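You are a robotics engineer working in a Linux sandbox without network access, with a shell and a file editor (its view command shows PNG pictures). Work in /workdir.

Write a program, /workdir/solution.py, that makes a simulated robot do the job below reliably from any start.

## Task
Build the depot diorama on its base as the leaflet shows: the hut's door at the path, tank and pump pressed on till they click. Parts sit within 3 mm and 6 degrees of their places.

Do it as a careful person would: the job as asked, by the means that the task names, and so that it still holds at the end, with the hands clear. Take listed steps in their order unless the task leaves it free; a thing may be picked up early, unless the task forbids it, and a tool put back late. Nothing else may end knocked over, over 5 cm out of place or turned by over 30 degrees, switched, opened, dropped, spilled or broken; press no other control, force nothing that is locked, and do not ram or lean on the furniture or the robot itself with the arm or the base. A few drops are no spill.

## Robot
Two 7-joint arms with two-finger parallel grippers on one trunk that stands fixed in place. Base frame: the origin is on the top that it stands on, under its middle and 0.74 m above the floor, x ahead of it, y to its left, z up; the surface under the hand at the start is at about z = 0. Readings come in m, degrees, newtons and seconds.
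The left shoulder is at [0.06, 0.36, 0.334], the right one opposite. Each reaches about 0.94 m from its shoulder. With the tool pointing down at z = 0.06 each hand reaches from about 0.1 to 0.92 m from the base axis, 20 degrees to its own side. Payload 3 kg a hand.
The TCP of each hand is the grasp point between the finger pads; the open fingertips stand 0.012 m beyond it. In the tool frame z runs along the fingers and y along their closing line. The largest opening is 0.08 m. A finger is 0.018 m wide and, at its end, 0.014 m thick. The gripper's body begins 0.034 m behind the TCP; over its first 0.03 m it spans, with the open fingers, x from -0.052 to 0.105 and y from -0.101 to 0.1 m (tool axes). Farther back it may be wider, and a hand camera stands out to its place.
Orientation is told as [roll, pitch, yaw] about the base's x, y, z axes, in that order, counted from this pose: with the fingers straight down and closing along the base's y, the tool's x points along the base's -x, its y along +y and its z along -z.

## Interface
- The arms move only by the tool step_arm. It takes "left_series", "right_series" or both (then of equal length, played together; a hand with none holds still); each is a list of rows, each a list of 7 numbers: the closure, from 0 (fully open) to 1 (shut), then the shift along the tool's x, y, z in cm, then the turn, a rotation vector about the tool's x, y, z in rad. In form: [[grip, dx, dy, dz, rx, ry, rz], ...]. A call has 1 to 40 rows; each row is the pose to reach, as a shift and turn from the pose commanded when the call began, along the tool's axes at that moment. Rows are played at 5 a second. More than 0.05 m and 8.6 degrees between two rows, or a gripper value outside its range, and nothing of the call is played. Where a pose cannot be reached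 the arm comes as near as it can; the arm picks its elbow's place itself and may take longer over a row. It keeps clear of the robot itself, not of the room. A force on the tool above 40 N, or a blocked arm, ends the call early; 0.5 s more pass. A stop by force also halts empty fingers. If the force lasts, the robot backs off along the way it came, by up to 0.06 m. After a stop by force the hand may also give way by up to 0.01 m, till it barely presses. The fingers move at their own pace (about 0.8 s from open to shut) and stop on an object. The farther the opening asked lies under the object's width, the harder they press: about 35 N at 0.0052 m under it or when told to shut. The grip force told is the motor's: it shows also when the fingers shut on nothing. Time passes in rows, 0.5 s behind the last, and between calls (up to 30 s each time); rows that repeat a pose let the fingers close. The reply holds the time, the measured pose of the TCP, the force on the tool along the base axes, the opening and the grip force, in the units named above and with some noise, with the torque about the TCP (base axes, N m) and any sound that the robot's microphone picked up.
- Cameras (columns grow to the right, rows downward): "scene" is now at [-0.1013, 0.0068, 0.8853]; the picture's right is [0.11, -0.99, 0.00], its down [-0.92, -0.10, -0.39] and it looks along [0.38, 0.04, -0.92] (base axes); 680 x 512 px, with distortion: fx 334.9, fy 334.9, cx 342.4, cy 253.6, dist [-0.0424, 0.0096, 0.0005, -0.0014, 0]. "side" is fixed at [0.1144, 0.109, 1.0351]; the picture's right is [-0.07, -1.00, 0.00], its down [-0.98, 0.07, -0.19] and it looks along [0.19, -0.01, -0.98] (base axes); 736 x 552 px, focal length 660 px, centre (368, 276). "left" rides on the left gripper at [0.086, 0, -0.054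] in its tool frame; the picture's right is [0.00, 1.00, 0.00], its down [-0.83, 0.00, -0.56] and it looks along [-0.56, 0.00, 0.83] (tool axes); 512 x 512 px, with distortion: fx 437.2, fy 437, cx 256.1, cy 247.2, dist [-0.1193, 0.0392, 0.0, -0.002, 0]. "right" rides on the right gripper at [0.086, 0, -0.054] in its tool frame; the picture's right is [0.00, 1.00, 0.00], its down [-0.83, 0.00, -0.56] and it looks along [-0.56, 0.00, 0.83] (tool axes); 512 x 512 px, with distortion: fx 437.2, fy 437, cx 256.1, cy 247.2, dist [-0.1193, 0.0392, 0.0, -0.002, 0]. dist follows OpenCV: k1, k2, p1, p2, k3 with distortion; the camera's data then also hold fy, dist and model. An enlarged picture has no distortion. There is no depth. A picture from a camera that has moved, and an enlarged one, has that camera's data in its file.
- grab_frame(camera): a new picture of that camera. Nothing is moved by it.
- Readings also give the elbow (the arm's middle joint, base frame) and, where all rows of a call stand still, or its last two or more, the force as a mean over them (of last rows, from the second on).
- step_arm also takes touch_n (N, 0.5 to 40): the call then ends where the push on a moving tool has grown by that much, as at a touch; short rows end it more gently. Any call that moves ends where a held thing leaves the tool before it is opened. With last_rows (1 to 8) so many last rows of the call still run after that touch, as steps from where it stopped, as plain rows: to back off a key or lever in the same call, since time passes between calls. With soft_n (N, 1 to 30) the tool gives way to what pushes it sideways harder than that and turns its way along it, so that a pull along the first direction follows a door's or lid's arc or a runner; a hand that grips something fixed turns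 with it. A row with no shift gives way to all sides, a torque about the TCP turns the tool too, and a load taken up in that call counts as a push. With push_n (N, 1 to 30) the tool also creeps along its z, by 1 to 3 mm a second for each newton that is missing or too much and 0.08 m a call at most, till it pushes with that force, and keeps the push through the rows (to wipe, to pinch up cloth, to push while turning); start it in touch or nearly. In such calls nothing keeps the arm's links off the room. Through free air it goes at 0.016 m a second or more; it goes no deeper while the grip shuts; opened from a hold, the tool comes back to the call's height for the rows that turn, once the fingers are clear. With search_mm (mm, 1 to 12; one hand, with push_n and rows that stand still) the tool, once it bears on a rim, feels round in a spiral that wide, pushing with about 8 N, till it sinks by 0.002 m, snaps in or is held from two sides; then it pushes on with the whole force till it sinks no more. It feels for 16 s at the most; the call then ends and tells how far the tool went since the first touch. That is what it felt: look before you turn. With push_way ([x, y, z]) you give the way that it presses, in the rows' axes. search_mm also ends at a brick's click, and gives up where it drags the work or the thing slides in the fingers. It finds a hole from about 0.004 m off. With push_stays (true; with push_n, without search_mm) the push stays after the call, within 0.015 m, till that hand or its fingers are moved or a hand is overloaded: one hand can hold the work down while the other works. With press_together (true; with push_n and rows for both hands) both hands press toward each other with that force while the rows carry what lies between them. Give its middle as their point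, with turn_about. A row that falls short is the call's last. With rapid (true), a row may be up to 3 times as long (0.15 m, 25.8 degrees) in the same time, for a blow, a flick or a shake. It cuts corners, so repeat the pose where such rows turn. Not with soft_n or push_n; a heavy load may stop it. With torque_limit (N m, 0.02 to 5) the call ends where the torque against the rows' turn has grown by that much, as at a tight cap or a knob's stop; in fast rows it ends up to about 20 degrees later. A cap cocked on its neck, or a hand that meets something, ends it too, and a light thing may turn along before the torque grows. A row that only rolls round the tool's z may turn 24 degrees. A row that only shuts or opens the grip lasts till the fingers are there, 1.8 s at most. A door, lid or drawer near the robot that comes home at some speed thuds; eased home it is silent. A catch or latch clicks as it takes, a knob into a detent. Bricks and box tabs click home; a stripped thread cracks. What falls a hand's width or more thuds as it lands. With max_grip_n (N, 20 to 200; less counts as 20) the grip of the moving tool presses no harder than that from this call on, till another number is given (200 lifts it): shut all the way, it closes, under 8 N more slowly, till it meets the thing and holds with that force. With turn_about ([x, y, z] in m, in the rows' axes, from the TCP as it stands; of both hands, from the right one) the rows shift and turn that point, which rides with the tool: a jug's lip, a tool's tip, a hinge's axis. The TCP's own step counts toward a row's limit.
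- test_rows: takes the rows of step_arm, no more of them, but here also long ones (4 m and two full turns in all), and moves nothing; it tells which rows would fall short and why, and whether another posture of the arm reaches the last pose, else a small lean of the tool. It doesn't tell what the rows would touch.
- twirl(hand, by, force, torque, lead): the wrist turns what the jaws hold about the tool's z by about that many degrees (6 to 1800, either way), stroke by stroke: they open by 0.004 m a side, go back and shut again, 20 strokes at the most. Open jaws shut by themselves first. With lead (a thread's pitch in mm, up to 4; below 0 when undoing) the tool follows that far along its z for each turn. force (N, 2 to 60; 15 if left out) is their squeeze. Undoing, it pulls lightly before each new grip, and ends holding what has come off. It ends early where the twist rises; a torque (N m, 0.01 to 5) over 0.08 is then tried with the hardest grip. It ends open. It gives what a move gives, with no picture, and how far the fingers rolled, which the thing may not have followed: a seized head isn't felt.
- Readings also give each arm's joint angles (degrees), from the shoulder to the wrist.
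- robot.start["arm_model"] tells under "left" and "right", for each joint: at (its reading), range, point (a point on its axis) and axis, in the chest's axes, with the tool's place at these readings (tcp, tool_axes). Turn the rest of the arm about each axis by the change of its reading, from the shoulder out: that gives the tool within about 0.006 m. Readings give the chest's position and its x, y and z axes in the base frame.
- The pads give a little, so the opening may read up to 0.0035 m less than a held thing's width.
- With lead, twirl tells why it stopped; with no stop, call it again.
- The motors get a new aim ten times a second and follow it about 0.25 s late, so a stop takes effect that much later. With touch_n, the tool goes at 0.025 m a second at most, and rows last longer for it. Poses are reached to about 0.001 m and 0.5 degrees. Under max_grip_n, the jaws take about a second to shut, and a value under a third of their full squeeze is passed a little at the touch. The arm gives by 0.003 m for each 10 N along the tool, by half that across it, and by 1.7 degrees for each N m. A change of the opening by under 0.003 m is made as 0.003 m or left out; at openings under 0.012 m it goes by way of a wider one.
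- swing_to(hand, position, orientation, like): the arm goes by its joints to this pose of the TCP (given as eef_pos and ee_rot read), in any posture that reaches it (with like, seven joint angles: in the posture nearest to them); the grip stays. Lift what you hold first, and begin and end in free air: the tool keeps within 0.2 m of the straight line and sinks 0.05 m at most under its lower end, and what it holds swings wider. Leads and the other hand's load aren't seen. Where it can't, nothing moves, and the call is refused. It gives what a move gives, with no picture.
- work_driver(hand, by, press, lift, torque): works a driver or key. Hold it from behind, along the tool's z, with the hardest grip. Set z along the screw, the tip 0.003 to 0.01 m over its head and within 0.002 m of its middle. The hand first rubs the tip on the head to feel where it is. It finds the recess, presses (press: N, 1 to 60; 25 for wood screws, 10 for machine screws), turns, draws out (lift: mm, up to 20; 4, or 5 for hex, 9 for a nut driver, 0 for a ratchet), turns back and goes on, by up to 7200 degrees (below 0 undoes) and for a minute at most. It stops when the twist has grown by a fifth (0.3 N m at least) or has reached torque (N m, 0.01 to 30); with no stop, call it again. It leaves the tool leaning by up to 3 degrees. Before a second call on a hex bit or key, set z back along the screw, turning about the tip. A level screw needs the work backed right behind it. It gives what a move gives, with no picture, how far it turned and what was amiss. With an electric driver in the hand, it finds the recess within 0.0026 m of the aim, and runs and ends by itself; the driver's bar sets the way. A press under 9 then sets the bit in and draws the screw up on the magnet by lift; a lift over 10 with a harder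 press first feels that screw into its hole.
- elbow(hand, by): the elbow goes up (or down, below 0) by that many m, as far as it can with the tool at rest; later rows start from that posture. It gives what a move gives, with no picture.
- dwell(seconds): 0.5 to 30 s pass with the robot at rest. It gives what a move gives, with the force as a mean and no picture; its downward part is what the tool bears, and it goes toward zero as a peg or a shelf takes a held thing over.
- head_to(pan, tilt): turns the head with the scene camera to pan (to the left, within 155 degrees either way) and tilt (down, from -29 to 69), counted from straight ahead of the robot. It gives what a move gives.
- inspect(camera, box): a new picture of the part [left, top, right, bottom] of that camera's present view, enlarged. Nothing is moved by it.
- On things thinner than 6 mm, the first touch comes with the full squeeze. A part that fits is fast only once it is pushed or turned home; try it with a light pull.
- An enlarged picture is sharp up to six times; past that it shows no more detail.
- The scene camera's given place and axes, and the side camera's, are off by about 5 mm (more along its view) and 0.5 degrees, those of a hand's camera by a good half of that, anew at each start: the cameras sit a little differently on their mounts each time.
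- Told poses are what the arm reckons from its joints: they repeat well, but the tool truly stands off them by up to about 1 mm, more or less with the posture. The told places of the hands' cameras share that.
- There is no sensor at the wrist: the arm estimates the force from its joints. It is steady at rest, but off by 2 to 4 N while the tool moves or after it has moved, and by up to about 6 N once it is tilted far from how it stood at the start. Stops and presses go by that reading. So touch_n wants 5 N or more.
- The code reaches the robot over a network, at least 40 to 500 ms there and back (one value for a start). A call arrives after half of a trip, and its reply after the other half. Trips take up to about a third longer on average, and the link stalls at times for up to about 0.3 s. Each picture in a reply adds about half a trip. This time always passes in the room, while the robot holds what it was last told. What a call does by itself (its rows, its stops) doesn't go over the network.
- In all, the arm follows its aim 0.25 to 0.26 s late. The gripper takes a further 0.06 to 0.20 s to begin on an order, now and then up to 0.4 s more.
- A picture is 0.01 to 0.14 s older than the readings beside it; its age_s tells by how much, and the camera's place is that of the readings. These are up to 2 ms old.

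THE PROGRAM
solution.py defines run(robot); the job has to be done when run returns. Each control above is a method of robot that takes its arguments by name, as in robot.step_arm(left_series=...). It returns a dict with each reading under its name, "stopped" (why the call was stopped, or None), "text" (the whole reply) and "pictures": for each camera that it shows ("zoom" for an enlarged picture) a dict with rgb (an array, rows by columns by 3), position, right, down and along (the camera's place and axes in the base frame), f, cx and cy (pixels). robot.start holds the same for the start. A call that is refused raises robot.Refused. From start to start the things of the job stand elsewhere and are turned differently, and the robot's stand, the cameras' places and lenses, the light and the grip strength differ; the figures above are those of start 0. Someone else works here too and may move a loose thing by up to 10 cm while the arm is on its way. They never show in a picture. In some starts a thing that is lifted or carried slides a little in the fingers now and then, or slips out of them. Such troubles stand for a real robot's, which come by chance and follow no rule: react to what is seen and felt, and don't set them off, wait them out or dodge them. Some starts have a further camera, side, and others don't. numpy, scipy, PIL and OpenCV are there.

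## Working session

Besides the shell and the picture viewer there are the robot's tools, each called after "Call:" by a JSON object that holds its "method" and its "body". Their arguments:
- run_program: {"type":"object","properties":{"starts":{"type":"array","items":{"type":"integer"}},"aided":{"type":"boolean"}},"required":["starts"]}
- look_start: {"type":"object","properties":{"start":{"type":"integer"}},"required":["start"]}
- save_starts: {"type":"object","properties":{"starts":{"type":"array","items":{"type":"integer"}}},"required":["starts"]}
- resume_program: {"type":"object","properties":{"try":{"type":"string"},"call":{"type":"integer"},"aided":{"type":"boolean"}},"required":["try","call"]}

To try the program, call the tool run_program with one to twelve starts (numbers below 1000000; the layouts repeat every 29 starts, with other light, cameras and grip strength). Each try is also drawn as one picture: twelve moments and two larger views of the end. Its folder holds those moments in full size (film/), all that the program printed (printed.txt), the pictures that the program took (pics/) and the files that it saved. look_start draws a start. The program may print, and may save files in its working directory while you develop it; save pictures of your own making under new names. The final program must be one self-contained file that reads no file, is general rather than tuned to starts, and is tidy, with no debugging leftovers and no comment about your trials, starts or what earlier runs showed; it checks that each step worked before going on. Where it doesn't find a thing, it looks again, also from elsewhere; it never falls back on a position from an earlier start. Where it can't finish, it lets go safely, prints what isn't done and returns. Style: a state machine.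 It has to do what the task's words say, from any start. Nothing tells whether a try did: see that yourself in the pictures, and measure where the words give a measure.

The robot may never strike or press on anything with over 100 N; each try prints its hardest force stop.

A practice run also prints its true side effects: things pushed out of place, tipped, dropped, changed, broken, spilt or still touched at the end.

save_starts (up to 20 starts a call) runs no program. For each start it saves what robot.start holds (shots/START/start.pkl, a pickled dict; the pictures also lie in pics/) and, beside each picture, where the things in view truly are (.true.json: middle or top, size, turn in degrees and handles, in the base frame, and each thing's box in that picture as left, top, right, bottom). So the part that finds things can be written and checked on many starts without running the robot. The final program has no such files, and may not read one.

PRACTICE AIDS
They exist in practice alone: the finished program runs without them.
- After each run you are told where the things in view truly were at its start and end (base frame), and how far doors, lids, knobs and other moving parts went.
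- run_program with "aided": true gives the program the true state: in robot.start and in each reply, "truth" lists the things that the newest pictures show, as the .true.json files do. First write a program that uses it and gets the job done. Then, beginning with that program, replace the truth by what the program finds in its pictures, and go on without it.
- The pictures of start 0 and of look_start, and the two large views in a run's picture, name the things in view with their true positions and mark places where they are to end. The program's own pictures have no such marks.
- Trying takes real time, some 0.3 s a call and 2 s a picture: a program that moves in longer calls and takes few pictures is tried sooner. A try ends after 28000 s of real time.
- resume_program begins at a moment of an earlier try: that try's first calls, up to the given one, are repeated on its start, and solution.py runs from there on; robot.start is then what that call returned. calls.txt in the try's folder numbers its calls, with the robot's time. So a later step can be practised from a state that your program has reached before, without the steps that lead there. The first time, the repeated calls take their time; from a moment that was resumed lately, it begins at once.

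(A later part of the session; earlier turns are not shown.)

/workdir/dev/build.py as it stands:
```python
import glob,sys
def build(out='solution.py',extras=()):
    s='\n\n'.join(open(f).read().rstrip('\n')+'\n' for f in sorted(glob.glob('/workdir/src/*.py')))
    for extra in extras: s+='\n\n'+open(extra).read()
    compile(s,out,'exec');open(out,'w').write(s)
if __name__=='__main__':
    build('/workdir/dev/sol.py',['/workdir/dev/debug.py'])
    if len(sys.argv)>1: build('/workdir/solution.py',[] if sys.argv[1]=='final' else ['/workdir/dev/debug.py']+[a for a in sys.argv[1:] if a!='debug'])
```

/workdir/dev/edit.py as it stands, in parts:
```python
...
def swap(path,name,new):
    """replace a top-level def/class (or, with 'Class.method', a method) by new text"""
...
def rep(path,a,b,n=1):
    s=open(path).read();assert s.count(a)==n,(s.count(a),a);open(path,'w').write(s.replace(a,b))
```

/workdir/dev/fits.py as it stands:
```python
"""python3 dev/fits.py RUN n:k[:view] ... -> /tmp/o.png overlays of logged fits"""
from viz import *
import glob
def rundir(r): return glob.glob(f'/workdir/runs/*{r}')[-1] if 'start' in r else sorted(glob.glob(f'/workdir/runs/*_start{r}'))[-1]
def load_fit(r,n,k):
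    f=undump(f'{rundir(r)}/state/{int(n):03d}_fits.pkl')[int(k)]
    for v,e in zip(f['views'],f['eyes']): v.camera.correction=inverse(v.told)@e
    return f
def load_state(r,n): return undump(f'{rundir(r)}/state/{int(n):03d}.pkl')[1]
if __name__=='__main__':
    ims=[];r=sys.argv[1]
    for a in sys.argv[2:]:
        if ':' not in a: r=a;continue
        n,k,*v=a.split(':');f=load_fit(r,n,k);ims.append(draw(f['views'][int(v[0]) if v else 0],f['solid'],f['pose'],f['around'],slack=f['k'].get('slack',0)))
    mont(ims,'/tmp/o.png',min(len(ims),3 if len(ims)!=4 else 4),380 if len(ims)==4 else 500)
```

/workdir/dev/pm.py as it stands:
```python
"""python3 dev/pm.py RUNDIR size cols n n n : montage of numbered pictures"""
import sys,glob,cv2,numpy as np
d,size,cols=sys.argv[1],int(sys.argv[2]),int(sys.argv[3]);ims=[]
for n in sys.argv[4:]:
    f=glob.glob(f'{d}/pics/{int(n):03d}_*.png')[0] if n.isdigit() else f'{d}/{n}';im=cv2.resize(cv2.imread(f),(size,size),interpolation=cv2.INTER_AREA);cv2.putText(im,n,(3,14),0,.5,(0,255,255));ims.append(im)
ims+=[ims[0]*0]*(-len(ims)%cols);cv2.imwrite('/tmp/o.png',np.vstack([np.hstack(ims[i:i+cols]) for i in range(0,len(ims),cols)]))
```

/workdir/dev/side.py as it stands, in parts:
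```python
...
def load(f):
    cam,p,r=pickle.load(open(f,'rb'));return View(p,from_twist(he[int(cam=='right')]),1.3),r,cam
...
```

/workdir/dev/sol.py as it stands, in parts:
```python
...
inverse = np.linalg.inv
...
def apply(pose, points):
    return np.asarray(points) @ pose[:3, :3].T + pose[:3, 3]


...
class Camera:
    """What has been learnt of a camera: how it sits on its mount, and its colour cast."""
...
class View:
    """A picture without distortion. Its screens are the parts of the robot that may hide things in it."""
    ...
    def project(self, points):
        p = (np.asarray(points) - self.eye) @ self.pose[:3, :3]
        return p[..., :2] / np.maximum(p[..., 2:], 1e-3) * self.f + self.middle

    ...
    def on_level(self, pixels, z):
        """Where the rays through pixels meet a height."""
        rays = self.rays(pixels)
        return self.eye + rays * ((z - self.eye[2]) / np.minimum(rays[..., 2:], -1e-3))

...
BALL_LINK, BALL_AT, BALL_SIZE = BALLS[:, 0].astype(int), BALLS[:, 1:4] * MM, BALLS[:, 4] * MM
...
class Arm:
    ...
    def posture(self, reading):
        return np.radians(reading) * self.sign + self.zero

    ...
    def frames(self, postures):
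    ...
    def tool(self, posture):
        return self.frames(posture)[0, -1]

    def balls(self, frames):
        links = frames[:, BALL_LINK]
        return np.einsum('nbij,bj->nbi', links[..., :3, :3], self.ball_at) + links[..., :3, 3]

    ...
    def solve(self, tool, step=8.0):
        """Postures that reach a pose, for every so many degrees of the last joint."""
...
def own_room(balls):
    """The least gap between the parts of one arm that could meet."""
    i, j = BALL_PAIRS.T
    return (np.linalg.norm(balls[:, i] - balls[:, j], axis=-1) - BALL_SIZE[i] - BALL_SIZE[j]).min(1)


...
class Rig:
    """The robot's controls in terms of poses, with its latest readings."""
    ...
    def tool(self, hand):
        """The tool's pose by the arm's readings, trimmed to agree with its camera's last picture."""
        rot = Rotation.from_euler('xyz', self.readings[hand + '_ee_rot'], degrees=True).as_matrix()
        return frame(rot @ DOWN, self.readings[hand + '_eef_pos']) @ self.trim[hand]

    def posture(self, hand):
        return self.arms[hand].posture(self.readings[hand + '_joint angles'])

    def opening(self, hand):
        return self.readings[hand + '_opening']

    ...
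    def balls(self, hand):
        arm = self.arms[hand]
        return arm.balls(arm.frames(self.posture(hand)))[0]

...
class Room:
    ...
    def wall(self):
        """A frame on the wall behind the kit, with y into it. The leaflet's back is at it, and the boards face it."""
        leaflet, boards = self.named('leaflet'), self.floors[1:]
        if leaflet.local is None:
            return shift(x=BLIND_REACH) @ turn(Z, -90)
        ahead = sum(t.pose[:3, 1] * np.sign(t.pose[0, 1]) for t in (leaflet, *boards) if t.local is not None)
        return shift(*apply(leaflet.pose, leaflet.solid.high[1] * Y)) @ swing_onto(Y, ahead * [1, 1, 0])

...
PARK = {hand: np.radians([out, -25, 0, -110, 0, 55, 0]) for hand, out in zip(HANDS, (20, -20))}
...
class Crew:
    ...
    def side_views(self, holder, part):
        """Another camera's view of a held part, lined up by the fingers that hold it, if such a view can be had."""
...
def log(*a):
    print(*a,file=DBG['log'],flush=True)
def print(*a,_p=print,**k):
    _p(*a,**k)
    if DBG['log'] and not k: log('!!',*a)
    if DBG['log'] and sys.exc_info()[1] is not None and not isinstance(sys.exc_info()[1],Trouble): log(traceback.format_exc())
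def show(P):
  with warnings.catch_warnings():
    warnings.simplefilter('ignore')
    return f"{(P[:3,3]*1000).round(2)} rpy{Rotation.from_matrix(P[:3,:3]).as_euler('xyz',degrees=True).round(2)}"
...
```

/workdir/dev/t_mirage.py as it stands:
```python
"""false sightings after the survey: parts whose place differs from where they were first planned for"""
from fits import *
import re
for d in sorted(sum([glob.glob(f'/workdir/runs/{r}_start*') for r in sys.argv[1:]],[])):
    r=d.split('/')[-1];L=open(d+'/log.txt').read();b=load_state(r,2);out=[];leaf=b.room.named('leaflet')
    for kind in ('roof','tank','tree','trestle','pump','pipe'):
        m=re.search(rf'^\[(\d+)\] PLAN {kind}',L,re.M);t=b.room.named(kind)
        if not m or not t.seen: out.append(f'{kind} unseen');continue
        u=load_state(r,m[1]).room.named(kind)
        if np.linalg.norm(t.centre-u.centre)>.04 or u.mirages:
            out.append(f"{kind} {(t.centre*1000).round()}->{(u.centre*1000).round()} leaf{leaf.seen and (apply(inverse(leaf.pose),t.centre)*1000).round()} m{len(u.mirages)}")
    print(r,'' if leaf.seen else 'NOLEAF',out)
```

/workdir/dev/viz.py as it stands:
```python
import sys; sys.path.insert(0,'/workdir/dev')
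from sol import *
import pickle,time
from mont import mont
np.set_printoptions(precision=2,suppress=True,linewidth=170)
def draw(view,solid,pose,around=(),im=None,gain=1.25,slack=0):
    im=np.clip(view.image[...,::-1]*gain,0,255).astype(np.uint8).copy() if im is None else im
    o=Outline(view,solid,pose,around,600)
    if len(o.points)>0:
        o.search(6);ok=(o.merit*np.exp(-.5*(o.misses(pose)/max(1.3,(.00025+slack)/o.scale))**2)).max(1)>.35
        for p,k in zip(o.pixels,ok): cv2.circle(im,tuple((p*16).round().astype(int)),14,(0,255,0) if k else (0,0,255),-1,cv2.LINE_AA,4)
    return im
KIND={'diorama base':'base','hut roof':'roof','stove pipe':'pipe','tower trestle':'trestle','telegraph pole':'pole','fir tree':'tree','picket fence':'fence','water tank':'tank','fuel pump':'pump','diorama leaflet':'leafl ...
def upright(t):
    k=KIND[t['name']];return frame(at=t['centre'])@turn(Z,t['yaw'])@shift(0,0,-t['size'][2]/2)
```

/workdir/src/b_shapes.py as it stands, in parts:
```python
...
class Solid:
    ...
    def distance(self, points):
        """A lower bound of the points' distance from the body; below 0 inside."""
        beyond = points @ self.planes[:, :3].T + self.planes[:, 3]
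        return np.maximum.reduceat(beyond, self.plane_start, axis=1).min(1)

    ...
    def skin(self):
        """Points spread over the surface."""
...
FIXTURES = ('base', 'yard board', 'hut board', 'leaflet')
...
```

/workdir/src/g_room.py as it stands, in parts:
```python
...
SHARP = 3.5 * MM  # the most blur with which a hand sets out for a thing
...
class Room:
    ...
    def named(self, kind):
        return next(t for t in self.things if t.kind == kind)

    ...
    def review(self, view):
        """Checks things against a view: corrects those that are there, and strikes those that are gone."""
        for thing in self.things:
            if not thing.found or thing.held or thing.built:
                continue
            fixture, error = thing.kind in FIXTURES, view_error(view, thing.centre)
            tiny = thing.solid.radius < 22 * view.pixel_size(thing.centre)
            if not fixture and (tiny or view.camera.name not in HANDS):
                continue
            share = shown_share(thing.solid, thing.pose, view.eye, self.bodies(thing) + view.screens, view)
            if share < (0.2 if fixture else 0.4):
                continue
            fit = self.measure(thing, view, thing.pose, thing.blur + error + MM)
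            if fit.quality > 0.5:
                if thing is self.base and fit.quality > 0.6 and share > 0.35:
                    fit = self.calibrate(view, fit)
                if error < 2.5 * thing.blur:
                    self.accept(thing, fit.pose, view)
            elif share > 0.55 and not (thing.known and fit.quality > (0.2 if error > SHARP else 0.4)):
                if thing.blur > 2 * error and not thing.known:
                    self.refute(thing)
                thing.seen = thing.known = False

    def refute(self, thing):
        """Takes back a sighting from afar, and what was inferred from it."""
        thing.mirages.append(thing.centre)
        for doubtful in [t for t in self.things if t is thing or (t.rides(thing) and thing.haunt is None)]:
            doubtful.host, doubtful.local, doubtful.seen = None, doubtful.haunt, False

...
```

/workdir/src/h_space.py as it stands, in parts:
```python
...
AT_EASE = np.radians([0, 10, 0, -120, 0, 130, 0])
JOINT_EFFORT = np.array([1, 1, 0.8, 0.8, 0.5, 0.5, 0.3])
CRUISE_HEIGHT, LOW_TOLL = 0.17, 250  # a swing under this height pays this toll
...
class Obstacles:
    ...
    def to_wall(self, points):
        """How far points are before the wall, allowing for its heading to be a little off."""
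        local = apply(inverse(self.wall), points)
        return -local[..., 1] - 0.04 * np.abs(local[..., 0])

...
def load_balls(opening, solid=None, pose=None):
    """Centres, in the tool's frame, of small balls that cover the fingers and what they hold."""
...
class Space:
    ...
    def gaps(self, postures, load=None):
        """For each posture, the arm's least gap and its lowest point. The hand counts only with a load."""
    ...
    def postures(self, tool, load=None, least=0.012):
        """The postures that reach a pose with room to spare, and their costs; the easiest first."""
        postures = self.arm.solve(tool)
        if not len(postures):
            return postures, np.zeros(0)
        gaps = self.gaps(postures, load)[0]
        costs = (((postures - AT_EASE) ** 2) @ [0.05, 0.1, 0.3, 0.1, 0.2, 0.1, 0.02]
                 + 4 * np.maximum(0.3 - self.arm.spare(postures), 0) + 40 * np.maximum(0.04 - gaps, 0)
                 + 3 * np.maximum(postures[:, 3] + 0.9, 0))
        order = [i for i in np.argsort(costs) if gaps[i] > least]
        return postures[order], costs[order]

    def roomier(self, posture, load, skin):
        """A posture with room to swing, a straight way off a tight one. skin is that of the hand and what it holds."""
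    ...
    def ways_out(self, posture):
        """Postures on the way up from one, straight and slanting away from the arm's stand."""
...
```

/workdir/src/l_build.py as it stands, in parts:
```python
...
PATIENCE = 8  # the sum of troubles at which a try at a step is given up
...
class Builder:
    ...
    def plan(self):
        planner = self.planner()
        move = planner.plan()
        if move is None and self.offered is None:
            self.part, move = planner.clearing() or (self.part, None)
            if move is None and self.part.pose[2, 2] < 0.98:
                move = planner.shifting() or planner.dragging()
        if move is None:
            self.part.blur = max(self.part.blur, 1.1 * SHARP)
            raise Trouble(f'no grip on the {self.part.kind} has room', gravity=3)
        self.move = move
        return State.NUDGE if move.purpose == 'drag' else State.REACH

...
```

```bash
cd /workdir; sed -n 909p runs/030_start64/log.txt; sed -n 1,175p src/d_arm.py | grep -v '^$'; ls runs/030_start64/film | head -30 | tr '\n' ' '; rm -f /tmp/o.png; python3 - <<'E'
import cv2
im=cv2.imread('/workdir/runs/030_start64/film.png');cv2.imwrite('/tmp/o.png',im[600:,:640])
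E
```

```text
  316 swing_to  r [  63.   -636.67  435.59] F[-0.5  1.4 -0.6] o58.5 dq37 stopped (right hand): the arm was blocked {'the right wrist leant on something, up to 44 N': '', 'hardest press of base, trunk or arm so far': '41 N', 'stops so far': 1, 'stopped (right hand)': 'the arm was blocked; the commanded pose is now the measured one'}
# ---------------------------------------------------------- the robot's body
DOWN = np.diag([-1.0, 1.0, -1.0])
UPPER_ARM, ELBOW_SET, FOREARM, WRIST_SET, TOOL_LENGTH = 0.316, 0.0825, 0.384, 0.088, 0.207
LINKS = ((0, 0, 0), (0, 0, -90), (0, UPPER_ARM, 90), (ELBOW_SET, 0, 90),
         (-ELBOW_SET, FOREARM, -90), (0, 0, 90), (WRIST_SET, 0, 90))
LINK_FRAMES = [turn(X, twist) @ shift(a, 0, d) for a, d, twist in LINKS]
FLANGE = shift(z=TOOL_LENGTH) @ turn(Z, 180)
# Balls that cover the robot: link (0 the stand, 8 the tool), centre and radius in mm.
BALLS = np.array(
    [(0, x, y, z, r) for x, y, z, r in ((0, 0, -290, 76), (0, 0, -230, 66), (-60, 0, -270, 72),
                                        (-110, 45, -300, 52), (-110, -45, -300, 52))]
    + [(1, 0, 0, -175, 59), (1, 0, -15, -125, 59), (1, 0, -45, -65, 59), (1, 0, -75, 0, 60), (1, 0, -25, 0, 58),
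       (2, 0, 0, 25, 58), (2, 0, 0, 75, 60), (2, 0, -65, 45, 59), (2, 0, -120, 15, 59), (2, 0, -170, 0, 58),
       (3, 0, 0, -100, 58), (3, 35, 25, -50, 58), (3, 82, 60, 0, 55), (3, 82, 15, 0, 53),
       (4, 0, 0, 15, 53), (4, 0, 0, 60, 55), (4, -45, 45, 30, 58), (4, -82, 95, 0, 58),
       (5, 0, 0, -235, 58), (5, 0, 30, -195, 50), (5, 0, 68, -150, 36), (5, 0, 85, -110, 31),
       (5, 0, 90, -65, 34), (5, 0, 82, 0, 52), (5, 0, 40, 0, 48),
       (6, 0, 0, 5, 49), (6, 45, 5, 0, 47), (6, 88, 35, 0, 48), (6, 88, -15, 0, 46),
       (8, 0, 0, -138, 48), (8, 0, -62, -132, 30)]
    + [(8, 0, y, z, 28) for y in (-80, -40, 0, 40, 80) for z in (-55, -90)]
    + [(8, -39, 0, -64, 27), (8, 93, 0, -68, 23), (8, 55, 0, -86, 18)], float)
BALL_LINK, BALL_AT, BALL_SIZE = BALLS[:, 0].astype(int), BALLS[:, 1:4] * MM, BALLS[:, 4] * MM
HAND_BALLS = (BALL_LINK == 8) & (BALL_AT[:, 2] > -0.11)
BALL_PAIRS = np.array([(i, j) for i, j in itertools.combinations(range(len(BALLS)), 2)
                       if (BALL_LINK[i] <= 2 and BALL_LINK[j] >= 5 and (BALL_LINK[j] > 5 or BALL_AT[j, 2] > -0.16))
                       or (BALL_LINK[i] == 5 and HAND_BALLS[j])])
# The robot keeps its hands out of such a drum round each arm's stand.
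STAND = lathe([(0.101, z) for z in np.linspace(0.002, 0.142, 15)], sides=72)
# Boxes that cover the hand, as low and high corners in the tool's frame.
HAND_BOXES = np.array([((-22, -102, -65), (22, 102, -34)), ((-31, -104, -115), (31, 104, -65)),
                       ((-53, -18, -83), (-22, 18, -45)), ((74, -16, -86), (111, 16, -51)),
                       ((28, -8, -102), (80, 8, -70)), ((-45, -45, -170), (45, 45, -108))]) * MM
HAND_CORNERS = np.vstack([block(*box.T) for box in HAND_BOXES])
FINGER_BOXES = np.array([((-9, 0, -9), (9, 14.5, 12)), ((-10, 7, -18), (10, 21, -9)),
                         ((-10.5, 11, -35), (10.5, 27, -18))]) * MM
def hand_boxes(narrow, wide):
    """The hand with the room that its fingers sweep between two openings."""
    finger = FINGER_BOXES + np.array([[0, narrow / 2, 0], [0, wide / 2, 0]])
    mirrored = finger * [1, -1, 1]
    mirrored[:, :, 1] = mirrored[:, ::-1, 1].copy()
    return np.vstack([HAND_BOXES, finger, mirrored])
def hand_skin(narrow, wide):
    """Points all over the hand's boxes, closer together on the fingers."""
    points = []
    for k, (low, high) in enumerate(hand_boxes(narrow, wide)):
        counts = ((high - low) / (0.008 if k < len(HAND_BOXES) else 0.003)).astype(int) + 2
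        grid = np.stack(np.meshgrid(*map(np.linspace, low, high, counts)), -1).reshape(-1, 3)
        points.append(grid[((grid == low) | (grid == high)).any(1)])
    return np.vstack(points)
def box_gap(boxes, points, most=0.02):
    """How near the points come to the boxes, up to a most."""
    x, y, z = points.T
    low, high = boxes[:, 0].min(0) - most, boxes[:, 1].max(0) + most
    points = points[(x > low[0]) & (x < high[0]) & (y > low[1]) & (y < high[1]) & (z < high[2])]
    squares = sum(np.maximum(np.maximum(boxes[:, 0, k, None] - p, p - boxes[:, 1, k, None]), 0) ** 2
                  for k, p in enumerate(points.T))
    return np.sqrt(squares.min(initial=most ** 2))
def signed_angle(a, b, axis):
    return np.arctan2((np.cross(a, b) * axis).sum(-1), (a * b).sum(-1))
class Arm:
    """Kinematics of one arm. Postures are in radians, counted alike for both arms."""
    def __init__(self, hand, start):
        model = start['arm_model'][hand]
        self.shoulder = np.array(start['chest position']) + model['point'][0]
        side = model['axis'][0][2]
        self.sign = np.array([side, 1, side, -1, side, -1, side])
        self.zero = np.radians([0, 0, 0, 0, 0, 180, 0])
        self.low, self.high = np.sort(self.posture(np.transpose(model['range'])), axis=0)
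        self.ball_at = BALL_AT * np.where(np.isin(BALL_LINK, (2, 4, 6))[:, None], (1, 1, side), (1, side, 1))
    def posture(self, reading):
        return np.radians(reading) * self.sign + self.zero
    def reading(self, posture):
        return np.degrees((posture - self.zero) * self.sign)
    def frames(self, postures):
        postures = np.atleast_2d(postures)
        chain = [np.tile(frame(at=self.shoulder), (len(postures), 1, 1))]
        for link, angle in zip(LINK_FRAMES, postures.T):
            joint = np.tile(np.eye(4), (len(postures), 1, 1))
            joint[:, 0, 0] = joint[:, 1, 1] = np.cos(angle)
            joint[:, 1, 0] = np.sin(angle)
            joint[:, 0, 1] = -joint[:, 1, 0]
            chain.append(chain[-1] @ (link @ joint))
        return np.stack(chain + [chain[-1] @ FLANGE], 1)
    def tool(self, posture):
        return self.frames(posture)[0, -1]
    def balls(self, frames):
        links = frames[:, BALL_LINK]
        return np.einsum('nbij,bj->nbi', links[..., :3, :3], self.ball_at) + links[..., :3, 3]
    def spare(self, postures):
        """How far the joints are from their stops, at the least."""
        return np.minimum(postures - self.low, self.high - postures).min(-1)
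    def solve(self, tool, step=8.0):
        """Postures that reach a pose, for every so many degrees of the last joint."""
        last = np.tile(np.arange(self.low[6] + 0.05, self.high[6], np.radians(step)), 2)
        branch = np.repeat([-1.0, 1.0], len(last) // 2)
        along = tool[:3, 2]
        out = -np.outer(np.cos(last), tool[:3, 0]) + np.outer(np.sin(last), tool[:3, 1])
        axis6 = np.cross(out, -along)
        line = tool[:3, 3] - TOOL_LENGTH * along - WRIST_SET * out - self.shoulder
        span = np.linalg.norm(line, axis=1)
        line /= span[:, None]
        upper, lower = np.hypot(UPPER_ARM, ELBOW_SET), np.hypot(FOREARM, ELBOW_SET)
        with np.errstate(invalid='ignore', divide='ignore'):
            at_shoulder = np.arccos((upper ** 2 + span ** 2 - lower ** 2) / (2 * upper * span))
            at_wrist = np.arccos((lower ** 2 + span ** 2 - upper ** 2) / (2 * lower * span))
            lean3 = (at_shoulder + np.arctan2(ELBOW_SET, UPPER_ARM))[:, None]
            lean5 = (at_wrist + np.arctan2(ELBOW_SET, FOREARM))[:, None]
            share = (axis6 * line).sum(1, keepdims=True)
            swivel = branch[:, None] * np.arccos(share / np.sqrt(1 - share ** 2) / np.tan(lean5))
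        u = unit(axis6 - share * line)
        elbow = np.cos(swivel) * u + np.sin(swivel) * np.cross(line, u)
        axis3 = np.cos(lean3) * line + np.sin(lean3) * elbow
        axis5 = np.cos(lean5) * line - np.sin(lean5) * elbow
        axis4 = np.cross(line, elbow)
        postures = []
        for side in (1, -1):
            first = np.arctan2(side * axis3[:, 1], side * axis3[:, 0])
            axis2 = np.c_[-np.sin(first), np.cos(first), np.zeros(len(first))]
            postures.append(np.c_[first, side * np.arccos(np.clip(axis3[:, 2], -1, 1)),
                                  signed_angle(axis2, -axis4, axis3), -(lean3 + lean5),
                                  signed_angle(axis4, axis6, axis5),
                                  (signed_angle(axis5, -along, axis6) + 0.5) % (2 * np.pi) - 0.5, last])
        postures = np.vstack(postures)
        postures = postures[np.isfinite(postures).all(1)]
        return postures[self.spare(postures) > 0.02]
    def follow(self, posture, tools):
        """The postures along which the arm passes these poses from a posture, or None."""
        passed = []
        for tool in tools:
            before = posture
            for _ in range(12):
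                frames = self.frames(posture)[0]
                error = offset_from(tool, frames[-1], np.zeros(3))
                if np.abs(error).max() < 1e-4:
                    break
                axes = frames[1:8, :3, 2]
                jacobian = np.c_[np.cross(axes, frames[-1, :3, 3] - frames[1:8, :3, 3]), axes].T
                ease = np.clip(np.minimum(posture - self.low, self.high - posture) / 0.25, 0.02, 1) ** 2
                step = ease * (jacobian.T @ np.linalg.solve((jacobian * ease) @ jacobian.T + 1e-6 * np.eye(6), error))
                posture = np.clip(posture + step, self.low, self.high)
            else:
                return None
            if np.abs(posture - before).max() > 0.5:
                return None
            passed.append(posture)
        return np.array(passed)
def own_room(balls):
    """The least gap between the parts of one arm that could meet."""
    i, j = BALL_PAIRS.T
    return (np.linalg.norm(balls[:, i] - balls[:, j], axis=-1) - BALL_SIZE[i] - BALL_SIZE[j]).min(1)
00_0s.png 01_36s.png 02_77s.png 03_125s.png 04_176s.png 05_246s.png 06_384s.png 07_527s.png 08_751s.png 09_881s.png 10_1029s.png 11_1167s.png 
```

View /workdir/runs/030_start64/pics/000_scene.png

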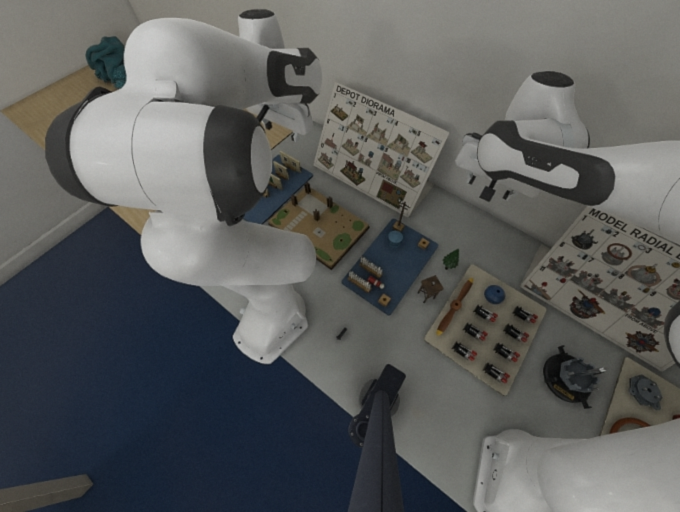

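```bash
cd /workdir/dev; cat > tmp1.py <<'E'
from fits import *
b=load_state('030_start64',114);room=b.room
print('wall',show(room.wall()))
legs=[]
def sw(self,hand,q):
    legs.append(q);arm=self.arms[hand];B=arm.balls(arm.frames(q))[0];k=(B[:,1]-BALL_SIZE).argmin()
    print((arm.tool(q)[:3,3]*1000).round(),'outermost',BALL_LINK[k],(B[k]*1000).round(),BALL_SIZE[k],'in wall frame x',((apply(inverse(room.wall()),B)[:,0]+BALL_SIZE).max()*1000).round());return True
Rig.swing=sw
try: b.crew.side_views(b.hand,b.part)
except Exception as e: print(type(e))
import re
for d in sorted(glob.glob('/workdir/runs/02[678]_start*')+glob.glob('/workdir/runs/030*')):
    r=d.split('/')[-1];b=load_state(r,3);w=b.room.wall()
    print(r[9:],int(r[9:])%29,(apply(inverse(w),np.zeros(3))[:2]*1000).round(),round(np.degrees(np.arctan2(w[1,1],w[0,1]))),end=' | ')
E
python3 tmp1.py; cd ..; ls runs/030_start64/pics | grep -E "^01[0-9].*png" | tr '\n' ' '; rm -f /tmp/o.png; python3 dev/pm.py runs/030_start64 500 2 13 film/11_1167s.png
```

```text
wall [763.42 387.35   0.  ] rpy[  0.     0.   -93.87]
[ 236. -592.  499.] outermost 6 [ 324. -681.  706.] 0.048 in wall frame x 1146.0
[  88. -649.  445.] outermost 6 [ 131. -772.  650.] 0.048 in wall frame x 1247.0
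[ -60. -618.  388.] outermost 6 [ -72. -754.  589.] 0.048 in wall frame x 1243.0
[-159. -520.  330.] outermost 6 [-231. -643.  526.] 0.048 in wall frame x 1143.0
<class 'AttributeError'>
18 18 [ 282. -709.] 0 | 24 24 [ 289. -732.] 4 | 27 27 [ 486. -691.] -5 | 33 4 [  82. -734.] -5 | 37 8 [  30. -741.] 3 | 38 9 [  75. -747.] 3 | 40 11 [ 334. -691.] 4 | 29 0 [ 159. -703.] -5 | 30 1 [ 294. -710.] -4 | 31 2 [ 328. -710.] -4 | 32 3 [ -22. -737.] 2 | 34 5 [ 377. -743.] -1 | 35 6 [ 444. -732.] -4 | 36 7 [ 112. -731.] 5 | 39 10 [ 110. -712.] 3 | 41 12 [ 558. -733.] 4 | 42 13 [ 289. -713.] 6 | 43 14 [ 135. -727.] 3 | 44 15 [ 148. -731.] -2 | 45 16 [ 152. -721.] -5 | 46 17 [ 153. -738.] -3 | 47 18 [ 279. -712.] 0 | 48 19 [  30. -722.] -6 | 49 20 [  27. -745.] 1 | 50 21 [  41. -737.] 3 | 51 22 [  35. -758.] -3 | 52 23 [ 164. -725.] -5 | 53 24 [ 286. -731.] 4 | 54 25 [ 395. -737.] 6 | 55 26 [ 373. -694.] 1 | 56 27 [ 487. -690.] -5 | 62 4 [  86. -727.] -5 | 64 6 [ 442. -733.] -4 | 011_zoom.png 012_zoom.png 013_left.png 015_right.png 018_left.png 
```

View /tmp/o.png

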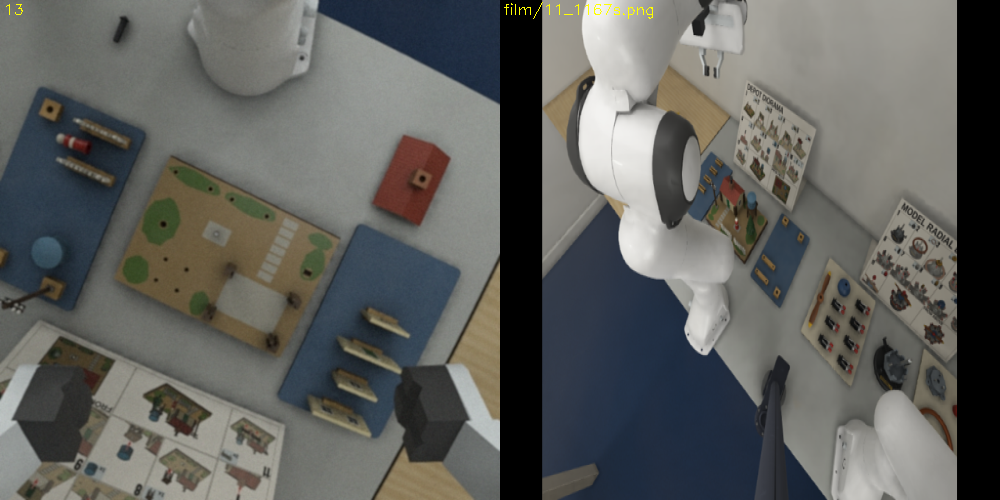

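```bash
cd /workdir/dev; cat > tmp1.py <<'E'
from fits import *
import json
ims=[]
for r,names in (('030_start64',['015_right']),('030_start62',None),('027_start41',None),('027_start32',None)):
    b=load_state(r,3);w=b.room.wall()
    if names is None:
        P=sorted(glob.glob(f'/workdir/runs/{r}/pics/0[01]*.png'));names=[[p for p in P if ('scene' if '41' not in r else 'right') in p][1].split('/')[-1][:-4]]
    for name in names:
        d=json.load(open(f'/workdir/runs/{r}/pics/{name}.json'));im=cv2.imread(f'/workdir/runs/{r}/pics/{name}.png');d['rgb']=im[...,::-1].copy()
        v=View(d,Camera('x'))
        for x,c in ((1.0,(0,255,0)),(1.25,(0,0,255))):
            L=apply(w,np.c_[np.full(20,x),np.linspace(0,-.9,20),np.zeros(20)])
            for p in v.project(L): cv2.circle(im,tuple(map(int,p)),2,c,-1)
        ims.append(cv2.resize(im,(560,440)))
cv2.imwrite('/tmp/o.png',np.vstack([np.hstack(ims[:2]),np.hstack(ims[2:])]))
E
rm -f /tmp/o.png; python3 tmp1.py
```

```text
(no output)
```

View /tmp/o.png

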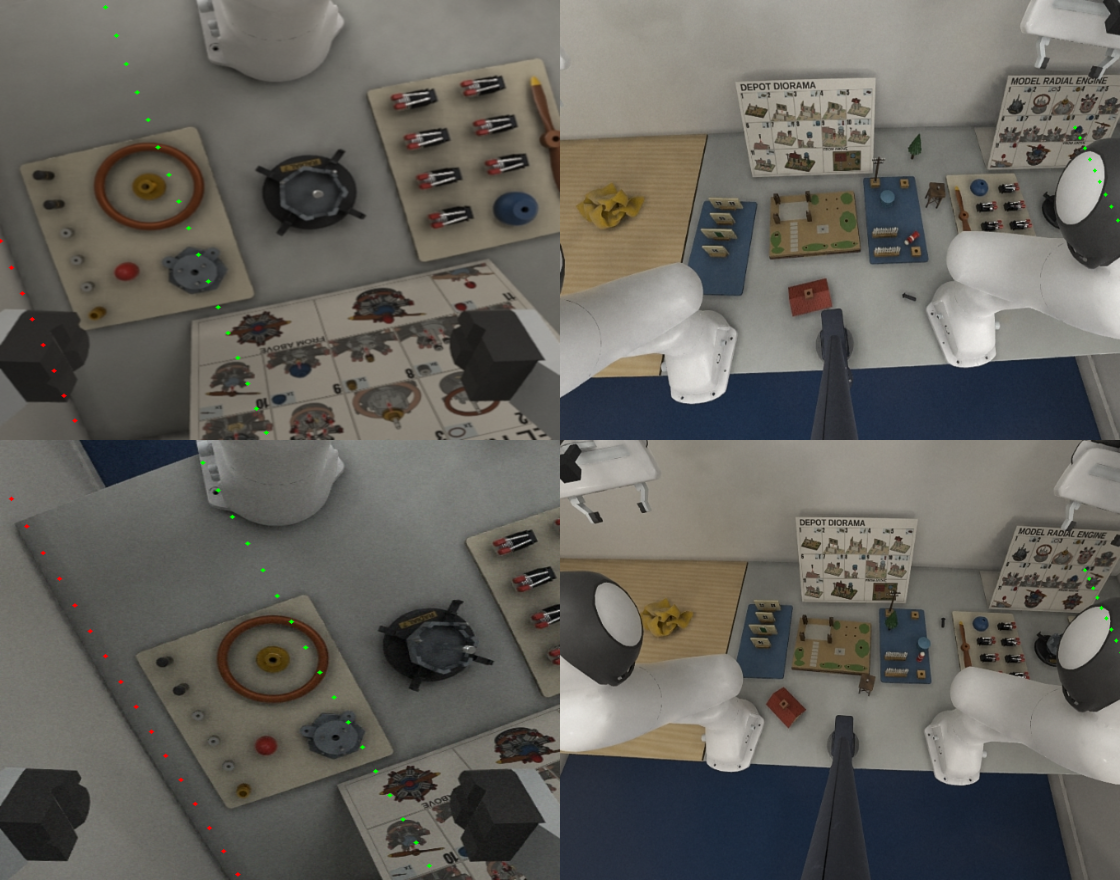

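```bash
cd /workdir/dev; cat > tmp1.py <<'E'
from fits import *
import json
done=set()
for d in sorted(glob.glob('/workdir/runs/02[678]_start*')):
    r=d.split('/')[-1];L=int(r[9:])%29
    b=load_state(r,3);w=b.room.wall();b0=load_state(r,1)
    f=[p for p in sorted(glob.glob(f'{d}/pics/*_scene.png'))][1];D=json.load(open(f[:-3]+'json'));im=cv2.imread(f);D['rgb']=im[...,::-1].copy();v=View(D,b.rig.cameras['scene'])
    xs=np.arange(-.6,-.24,.002);px=v.project(apply(w,np.c_[xs,np.full(len(xs),-.12),xs*0])).round().astype(int);c=im[px[:,1],px[:,0]].astype(float)
    ch=(c[:,2]-c[:,0])/c.sum(1);seam=xs[np.argmax([ch[max(i-6,0):i+1].mean()-ch[i:i+7].mean() for i in range(len(xs))])]
    ext=[]
    for h,s in (('left',1),('right',-1)):
        arm=b.rig.arms[h];B=b0.rig.balls(h);ext.append(round((s*B[:,1]+BALL_SIZE).max()*1000))
    B=arm.balls(arm.frames(PARK['right']))[0]
    print(f"L{L} seam {seam*1000:.0f} start{ext} park {(apply(inverse(w),B)[:,0]+BALL_SIZE).max()*1000:.0f}",end=' | ')
print((-B[:,1]+BALL_SIZE).max())
r='030_start64';b=load_state(r,3);w=b.room.wall();v=load_state(r,1).rig.frames['scene']
print('left corner',apply(inverse(w),v.on_level(np.array([125.,50]),0)),apply(inverse(w),v.on_level(np.array([3.,110]),0)),'skirting',apply(inverse(w),v.on_level(np.array([60.,243]),-.74)))
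E
python3 tmp1.py; grep -n "BLIND_REACH\|to_wall\|\.wall" ../src/*.py | cut -c1-170
```

```text
L18 seam -402 start[563, 483] park 858 | L24 seam -276 start[532, 489] park 887 | L27 seam -400 start[658, 483] park 1034 | L4 seam -394 start[480, 528] park 625 | L8 seam -400 start[492, 495] park 624 | L9 seam -368 start[495, 495] park 670 | L11 seam -360 start[650, 482] park 935 | L0 seam -418 start[495, 494] park 702 | L1 seam -406 start[646, 480] park 847 | L2 seam -388 start[627, 476] park 878 | L3 seam -466 start[493, 495] park 566 | L5 seam -388 start[647, 479] park 947 | L6 seam -398 start[643, 482] park 993 | L7 seam -336 start[493, 494] park 719 | L10 seam -406 start[494, 490] park 704 | L12 seam -244 start[887, 483] park 1158 | L13 seam -378 start[608, 479] park 902 | L14 seam -388 start[495, 492] park 731 | L15 seam -388 start[494, 495] park 710 | L16 seam -386 start[494, 495] park 697 | L17 seam -452 start[536, 480] park 708 | L18 seam -406 start[640, 481] park 859 | L19 seam -396 start[488, 495] park 572 | L20 seam -296 start[493, 495] park 610 | L21 seam -408 start[492, 495] park 634 | L22 seam -400 start[487, 495] park 592 | L23 seam -394 start[495, 493] park 712 | L24 seam -264 start[495, 489] park 886 | L25 seam -480 start[511, 484] park 1004 | L26 seam -406 start[581, 480] park 958 | L27 seam -404 start[888, 480] park 1033 | 0.5775064752188631
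left corner [-1.44 -0.14 -0.  ] [-1.47 -0.73 -0.  ] skirting [-1.53 -1.05 -0.74]
../src/g_room.py:13:BLIND_REACH = 0.66  # how far ahead the arms go while the wall hasn't been seen
../src/g_room.py:144:            return shift(x=BLIND_REACH) @ turn(Z, -90)
../src/h_space.py:20:        self.wall = room.wall()
../src/h_space.py:22:        bank = apply(self.wall, np.c_[bank, np.minimum(1.9 * (bank[:, 1] + 0.235), 0.27)])
../src/h_space.py:33:    def to_wall(self, points):
../src/h_space.py:35:        local = apply(inverse(self.wall), points)
../src/h_space.py:40:        return np.minimum.reduce([nearest, points[..., 2] - BOARD_TOP * MM, self.to_wall(points)])
../src/i_plan.py:177:        body = min((corners[:, 2] - self.room.level(corners)).min(), self.obstacles.to_wall(corners).min())
../src/i_plan.py:411:        gaps = [free[sectors == k].min(initial=1) for k in range(8)] + [self.obstacles.to_wall(place) - 0.07] * 3
```

```bash
cd /workdir/dev; cat > tmp0.py <<'E'
from edit import *
g='../src/g_room.py';h='../src/h_space.py';l='../src/l_build.py'
rep(g,'''BLIND_REACH = 0.66  # how far ahead the arms go while the wall hasn't been seen
''','''BLIND_REACH = 0.66  # how far ahead the arms go while the wall hasn't been seen
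SIDE_REACH = 1.2  # how far they go to either side of the leaflet, short of the side walls
''')
swap(h,'Obstacles.to_wall','''    def to_wall(self, points):
        """How far points are before the nearest wall, allowing for the back wall's heading to be a little off."""
        local = apply(inverse(self.wall), points)
        aside = np.abs(local[..., 0])
        return np.minimum(-local[..., 1] - 0.04 * aside, SIDE_REACH - aside)
''')
rep(g,'''            if not thing.found or thing.held or thing.built:
                continue
            fixture, error''','''            if not thing.found or thing.held or thing.built:
                continue
            if thing.kind not in FIXTURES and self.printed(thing.centre):
                thing.haunt, thing.known = None, False
                self.refute(thing)
                continue
            fixture, error''')
rep(g,'''    def refute(self, thing):
''','''    def printed(self, place):
        """Whether a place lies in or behind the leaflet, so that a part seen there is only one of its figures."""
        leaflet = self.named('leaflet')
        if not leaflet.seen:
            return False
        x, y, z = apply(inverse(leaflet.pose), place)
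        return leaflet.solid.distance(np.array([[x, min(y, 0), z]]))[0] < 0

    def refute(self, thing):
''')
rep(l,'''            self.part.blur = max(self.part.blur, 1.1 * SHARP)
''','''            self.part.blur = max(self.part.blur, 1.1 * SHARP)
            self.part.known &= self.troubles + 3 < PATIENCE
''')
E
python3 tmp0.py; python3 build.py; grep -n -A8 "def distance" ../src/b_shapes.py; cat > tmp1.py <<'E'
from fits import *
import time
for r in ('030_start62','027_start39'):
    b=load_state(r,2);print([(t.kind,b.room.printed(t.centre)) for t in b.room.parts if t.found and b.room.printed(t.centre)])
b=load_state('030_start64',132);c=b.crew;h='right';rig=b.rig
space,load,start=c.space(h),load_balls(rig.opening(h),*c.loads[h]),rig.posture(h);goal=b.move.leave.laden
print(np.degrees(start).round(),np.degrees(goal).round(),space.gaps([start,goal],load),show(space.arm.tool(goal)))
last=space.roomier(goal,load,c.skin(h));print(last is goal,space.gaps([last],load),show(space.arm.tool(last)))
arm=space.arm
def which(q):
    B=arm.balls(arm.frames(q))[0];m=BALL_LINK>=2;a=(space.obstacles.distance(B)-BALL_SIZE)[m];r=((cdist(B,space.rival)-BALL_SIZE).min(1)-BALL_SIZE)[m]
    return f'obst {a.min()*1000:.0f} link {BALL_LINK[m][a.argmin()]} {(B[m][a.argmin()]*1000).round()} rival {r.min()*1000:.0f} link {BALL_LINK[m][r.argmin()]} own {own_room(B[None])*1000}'
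print(which(goal));print(which(last))
for q in space.ways_out(last): print(' ',(arm.tool(q)[:3,3]*1000).round(),which(q))
for s in np.linspace(0,1,11): print(round(s,1),which(start+(last-start)*s))
E
python3 tmp1.py
```

```text
117:    def distance(self, points):
118-        """A lower bound of the points' distance from the body; below 0 inside."""
119-        beyond = points @ self.planes[:, :3].T + self.planes[:, 3]
120-        return np.maximum.reduceat(beyond, self.plane_start, axis=1).min(1)
121-
122-    @property
123-    def sparse(self):
124-        return self.skin[::len(self.skin) // 80 + 1]
125-
[('roof', np.True_)]
[('roof', np.True_)]
[  40.  -20.    7. -153.  119.  152.   82.] [-131.  -71. -133.  -58.  -72.  118. -103.] (array([0.08, 0.02]), array([0.26, 0.05])) [332.91 408.98  96.98] rpy[178.84 -22.09  24.32]
True (array([0.02]), array([0.05])) [332.91 408.98  96.98] rpy[178.84 -22.09  24.32]
obst 31 link 8 [346. 328. 149.] rival 32 link 5 own [54.73]
obst 31 link 8 [346. 328. 149.] rival 32 link 5 own [54.73]
  [333. 409. 147.] obst 62 link 8 [346. 328. 199.] rival 9 link 5 own [55.56]
  [333. 409. 197.] obst 207 link 8 [278. 385. 242.] rival 3 link 5 own [56.79]
  [333. 409. 257.] obst 65 link 6 [248. 376. 481.] rival 21 link 5 own [58.81]
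  [345. 442. 132.] obst 38 link 8 [358. 362. 185.] rival 11 link 5 own [63.81]
  [325. 388. 142.] obst 69 link 8 [322. 344. 193.] rival 14 link 5 own [53.07]
  [318. 367. 186.] obst 196 link 8 [263. 343. 231.] rival 12 link 5 own [52.4]
  [309. 342. 240.] obst 250 link 8 [254. 318. 285.] rival 33 link 5 own [52.39]
0.0 obst 254 link 8 [420. -92. 290.] rival 288 link 8 own [52.21]
0.1 obst 86 link 8 [ 576. -282.  457.] rival 462 link 2 own [64.55]
0.2 obst 73 link 8 [ 561. -552.  619.] rival 456 link 2 own [64.53]
0.3 obst -20 link 8 [ 343. -780.  648.] rival 456 link 2 own [61.99]
0.4 obst -152 link 8 [  23. -891.  711.] rival 464 link 2 own [63.68]
0.5 obst -84 link 8 [-322. -799.  716.] rival 446 link 3 own [58.16]
0.6 obst 149 link 8 [-481. -553.  664.] rival 386 link 4 own [47.53]
0.7 obst -2 link 4 [-118.  -67.  511.] rival 284 link 4 own [43.74]
0.8 obst -21 link 4 [-43.  41. 500.] rival 160 link 5 own [42.18]
0.9 obst 62 link 8 [-70. 343. 226.] rival -29 link 6 own [45.56]
1.0 obst 31 link 8 [346. 328. 149.] rival 32 link 5 own [54.73]
```

```bash
cd /workdir/dev; cat > tmp1.py <<'E'
from fits import *
import re
Q=[]
for d in sorted(glob.glob('/workdir/runs/02[78]_start*')+glob.glob('/workdir/runs/030*')):
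    r=d.split('/')[-1];L=open(d+'/log.txt').read()
    for m in re.finditer(r'^\[(\d+)\] (GRASP|EYE|RECOVER) (\w+)',L,re.M):
        nw='no clear way' in L[max(m.start()-420,0):m.start()]
        if m[2]=='RECOVER' and not nw: continue
        b=load_state(r,m[1])
        if b.move is None: continue
        st=b.move.leave if b.part.held and m[2]!='GRASP' and not b.offered else b.move.take
        q=np.degrees(st.posture).round();Q.append(q)
        if q[1]<-45 or abs(q[0])>115 or abs(q[2])>100 or m[2]=='RECOVER': print(r,m[1],m[2],m[3],b.move.purpose,b.hand,q,round(st.cost,1))
print(len(Q),np.percentile(Q,[0,1,50,99,100],axis=0))
E
python3 tmp1.py
```

```text
027_start31 112 EYE pump seat left [-120.   55.   43. -172.  -43.  198.  -76.] 5.3
027_start36 131 EYE pump seat right [ 116.   39.  -48. -126.   37.  142.   98.] 1.1
030_start62 154 RECOVER fence seat left [ -53.   40.  -23. -107.   25.  127.    4.] 0.2
030_start64 132 RECOVER pump seat right [-130.  -75. -135.  -56.  -74.  121. -102.] 2.7
030_start64 134 RECOVER pump seat right [-130.  -75. -135.  -56.  -74.  121. -102.] 4.7
030_start64 136 RECOVER pump seat right [-130.  -75. -135.  -56.  -74.  121. -102.] 6.7
030_start64 138 RECOVER pump seat right [-130.  -75. -135.  -56.  -74.  121. -102.] 8.7
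970 [[-130.    -75.   -135.   -172.   -149.     63.   -190.  ]
 [ -90.62  -22.    -61.62 -167.62 -112.62   88.69 -190.  ]
 [  29.5    17.      3.   -144.     -2.    149.    -12.  ]
 [  83.     75.31   65.    -50.38  134.93  193.31  172.  ]
 [ 116.     80.     89.    -43.    150.    202.    188.  ]]
```

```bash
cd /workdir/dev; cat > tmp0.py <<'E'
from edit import *
g='../src/g_room.py';h='../src/h_space.py';l='../src/l_build.py'
rep(h,'''        postures = self.arm.solve(tool)
        if not len(postures):''','''        postures = self.arm.solve(tool)
        postures = postures[postures[:, 1] > -BACK_LEAN]
        if not len(postures):''')
rep(h,'''JOINT_EFFORT = ''','''BACK_LEAN = np.radians(60)  # the most by which an upper arm leans backward at work
JOINT_EFFORT = ''')
rep(l,'''            self.part.blur = max(self.part.blur, 1.1 * SHARP)
            self.part.known &= self.troubles + 3 < PATIENCE
''','''            # The part is looked at again. Before a new try at the step, it has to show itself or is searched anew.
            self.part.blur = max(self.part.blur, 1.1 * SHARP)
            self.part.known &= self.troubles + 3 < PATIENCE
''')
E
python3 tmp0.py; python3 build.py debug; (time python3 worlds.py 6 12 27 25) 2>&1 | cut -c1-260 | tail -40
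```

```text
6: pipe> 5.9 28/38 w10; pipe 3.1 -82/-8 w17; pump* 4.4 10/9 w19 9s; pump> 5.5 9/-38 w18; pump 4.4 -52/-8 w19; fence 5.4 38/38 w6 8s; lllllrlrrrrlrlrr legs 107 43s (route 3)
12: pipe 3.6 33/-53 w17; trest 4.4 8/8 w46; tank 4.2 45/45 w46; pump> 4.4 -22/-38 w21; pump 2.0 -56/30 w19; fence 6.3 -15/-15 w74; fence 5.9 30/30 w5; llllllllrlllll legs 118 35s (route 2)
27: roof 3.9 -8/-8 w22; pump> 7.9 22/-30 w19; pump 4.3 53/8 w19; fence 5.8 8/8 w74; fence 5.5 38/38 w6 8s; llllllllrlrllr legs 111 32s (route 2)
25: SLIDE [-14.85  34.98   0.  ]mm [0. 0. 0.]deg 1.0 39s; pipe> 8.5 35/45 w10; pipe 2.6 75/-0 w17; trest> 5.6 -6/-82 w40; trest 1.3 -45/30 w46; pump> 7.4 6/66 w21 12s; pump 4.3 -47/-15 w19; fence 4.7 53/53 w6; lllllrlrllrlrlrl legs 112 78s (route 3)

real	3m8.957s
user	3m6.610s
sys	0m0.118s
```

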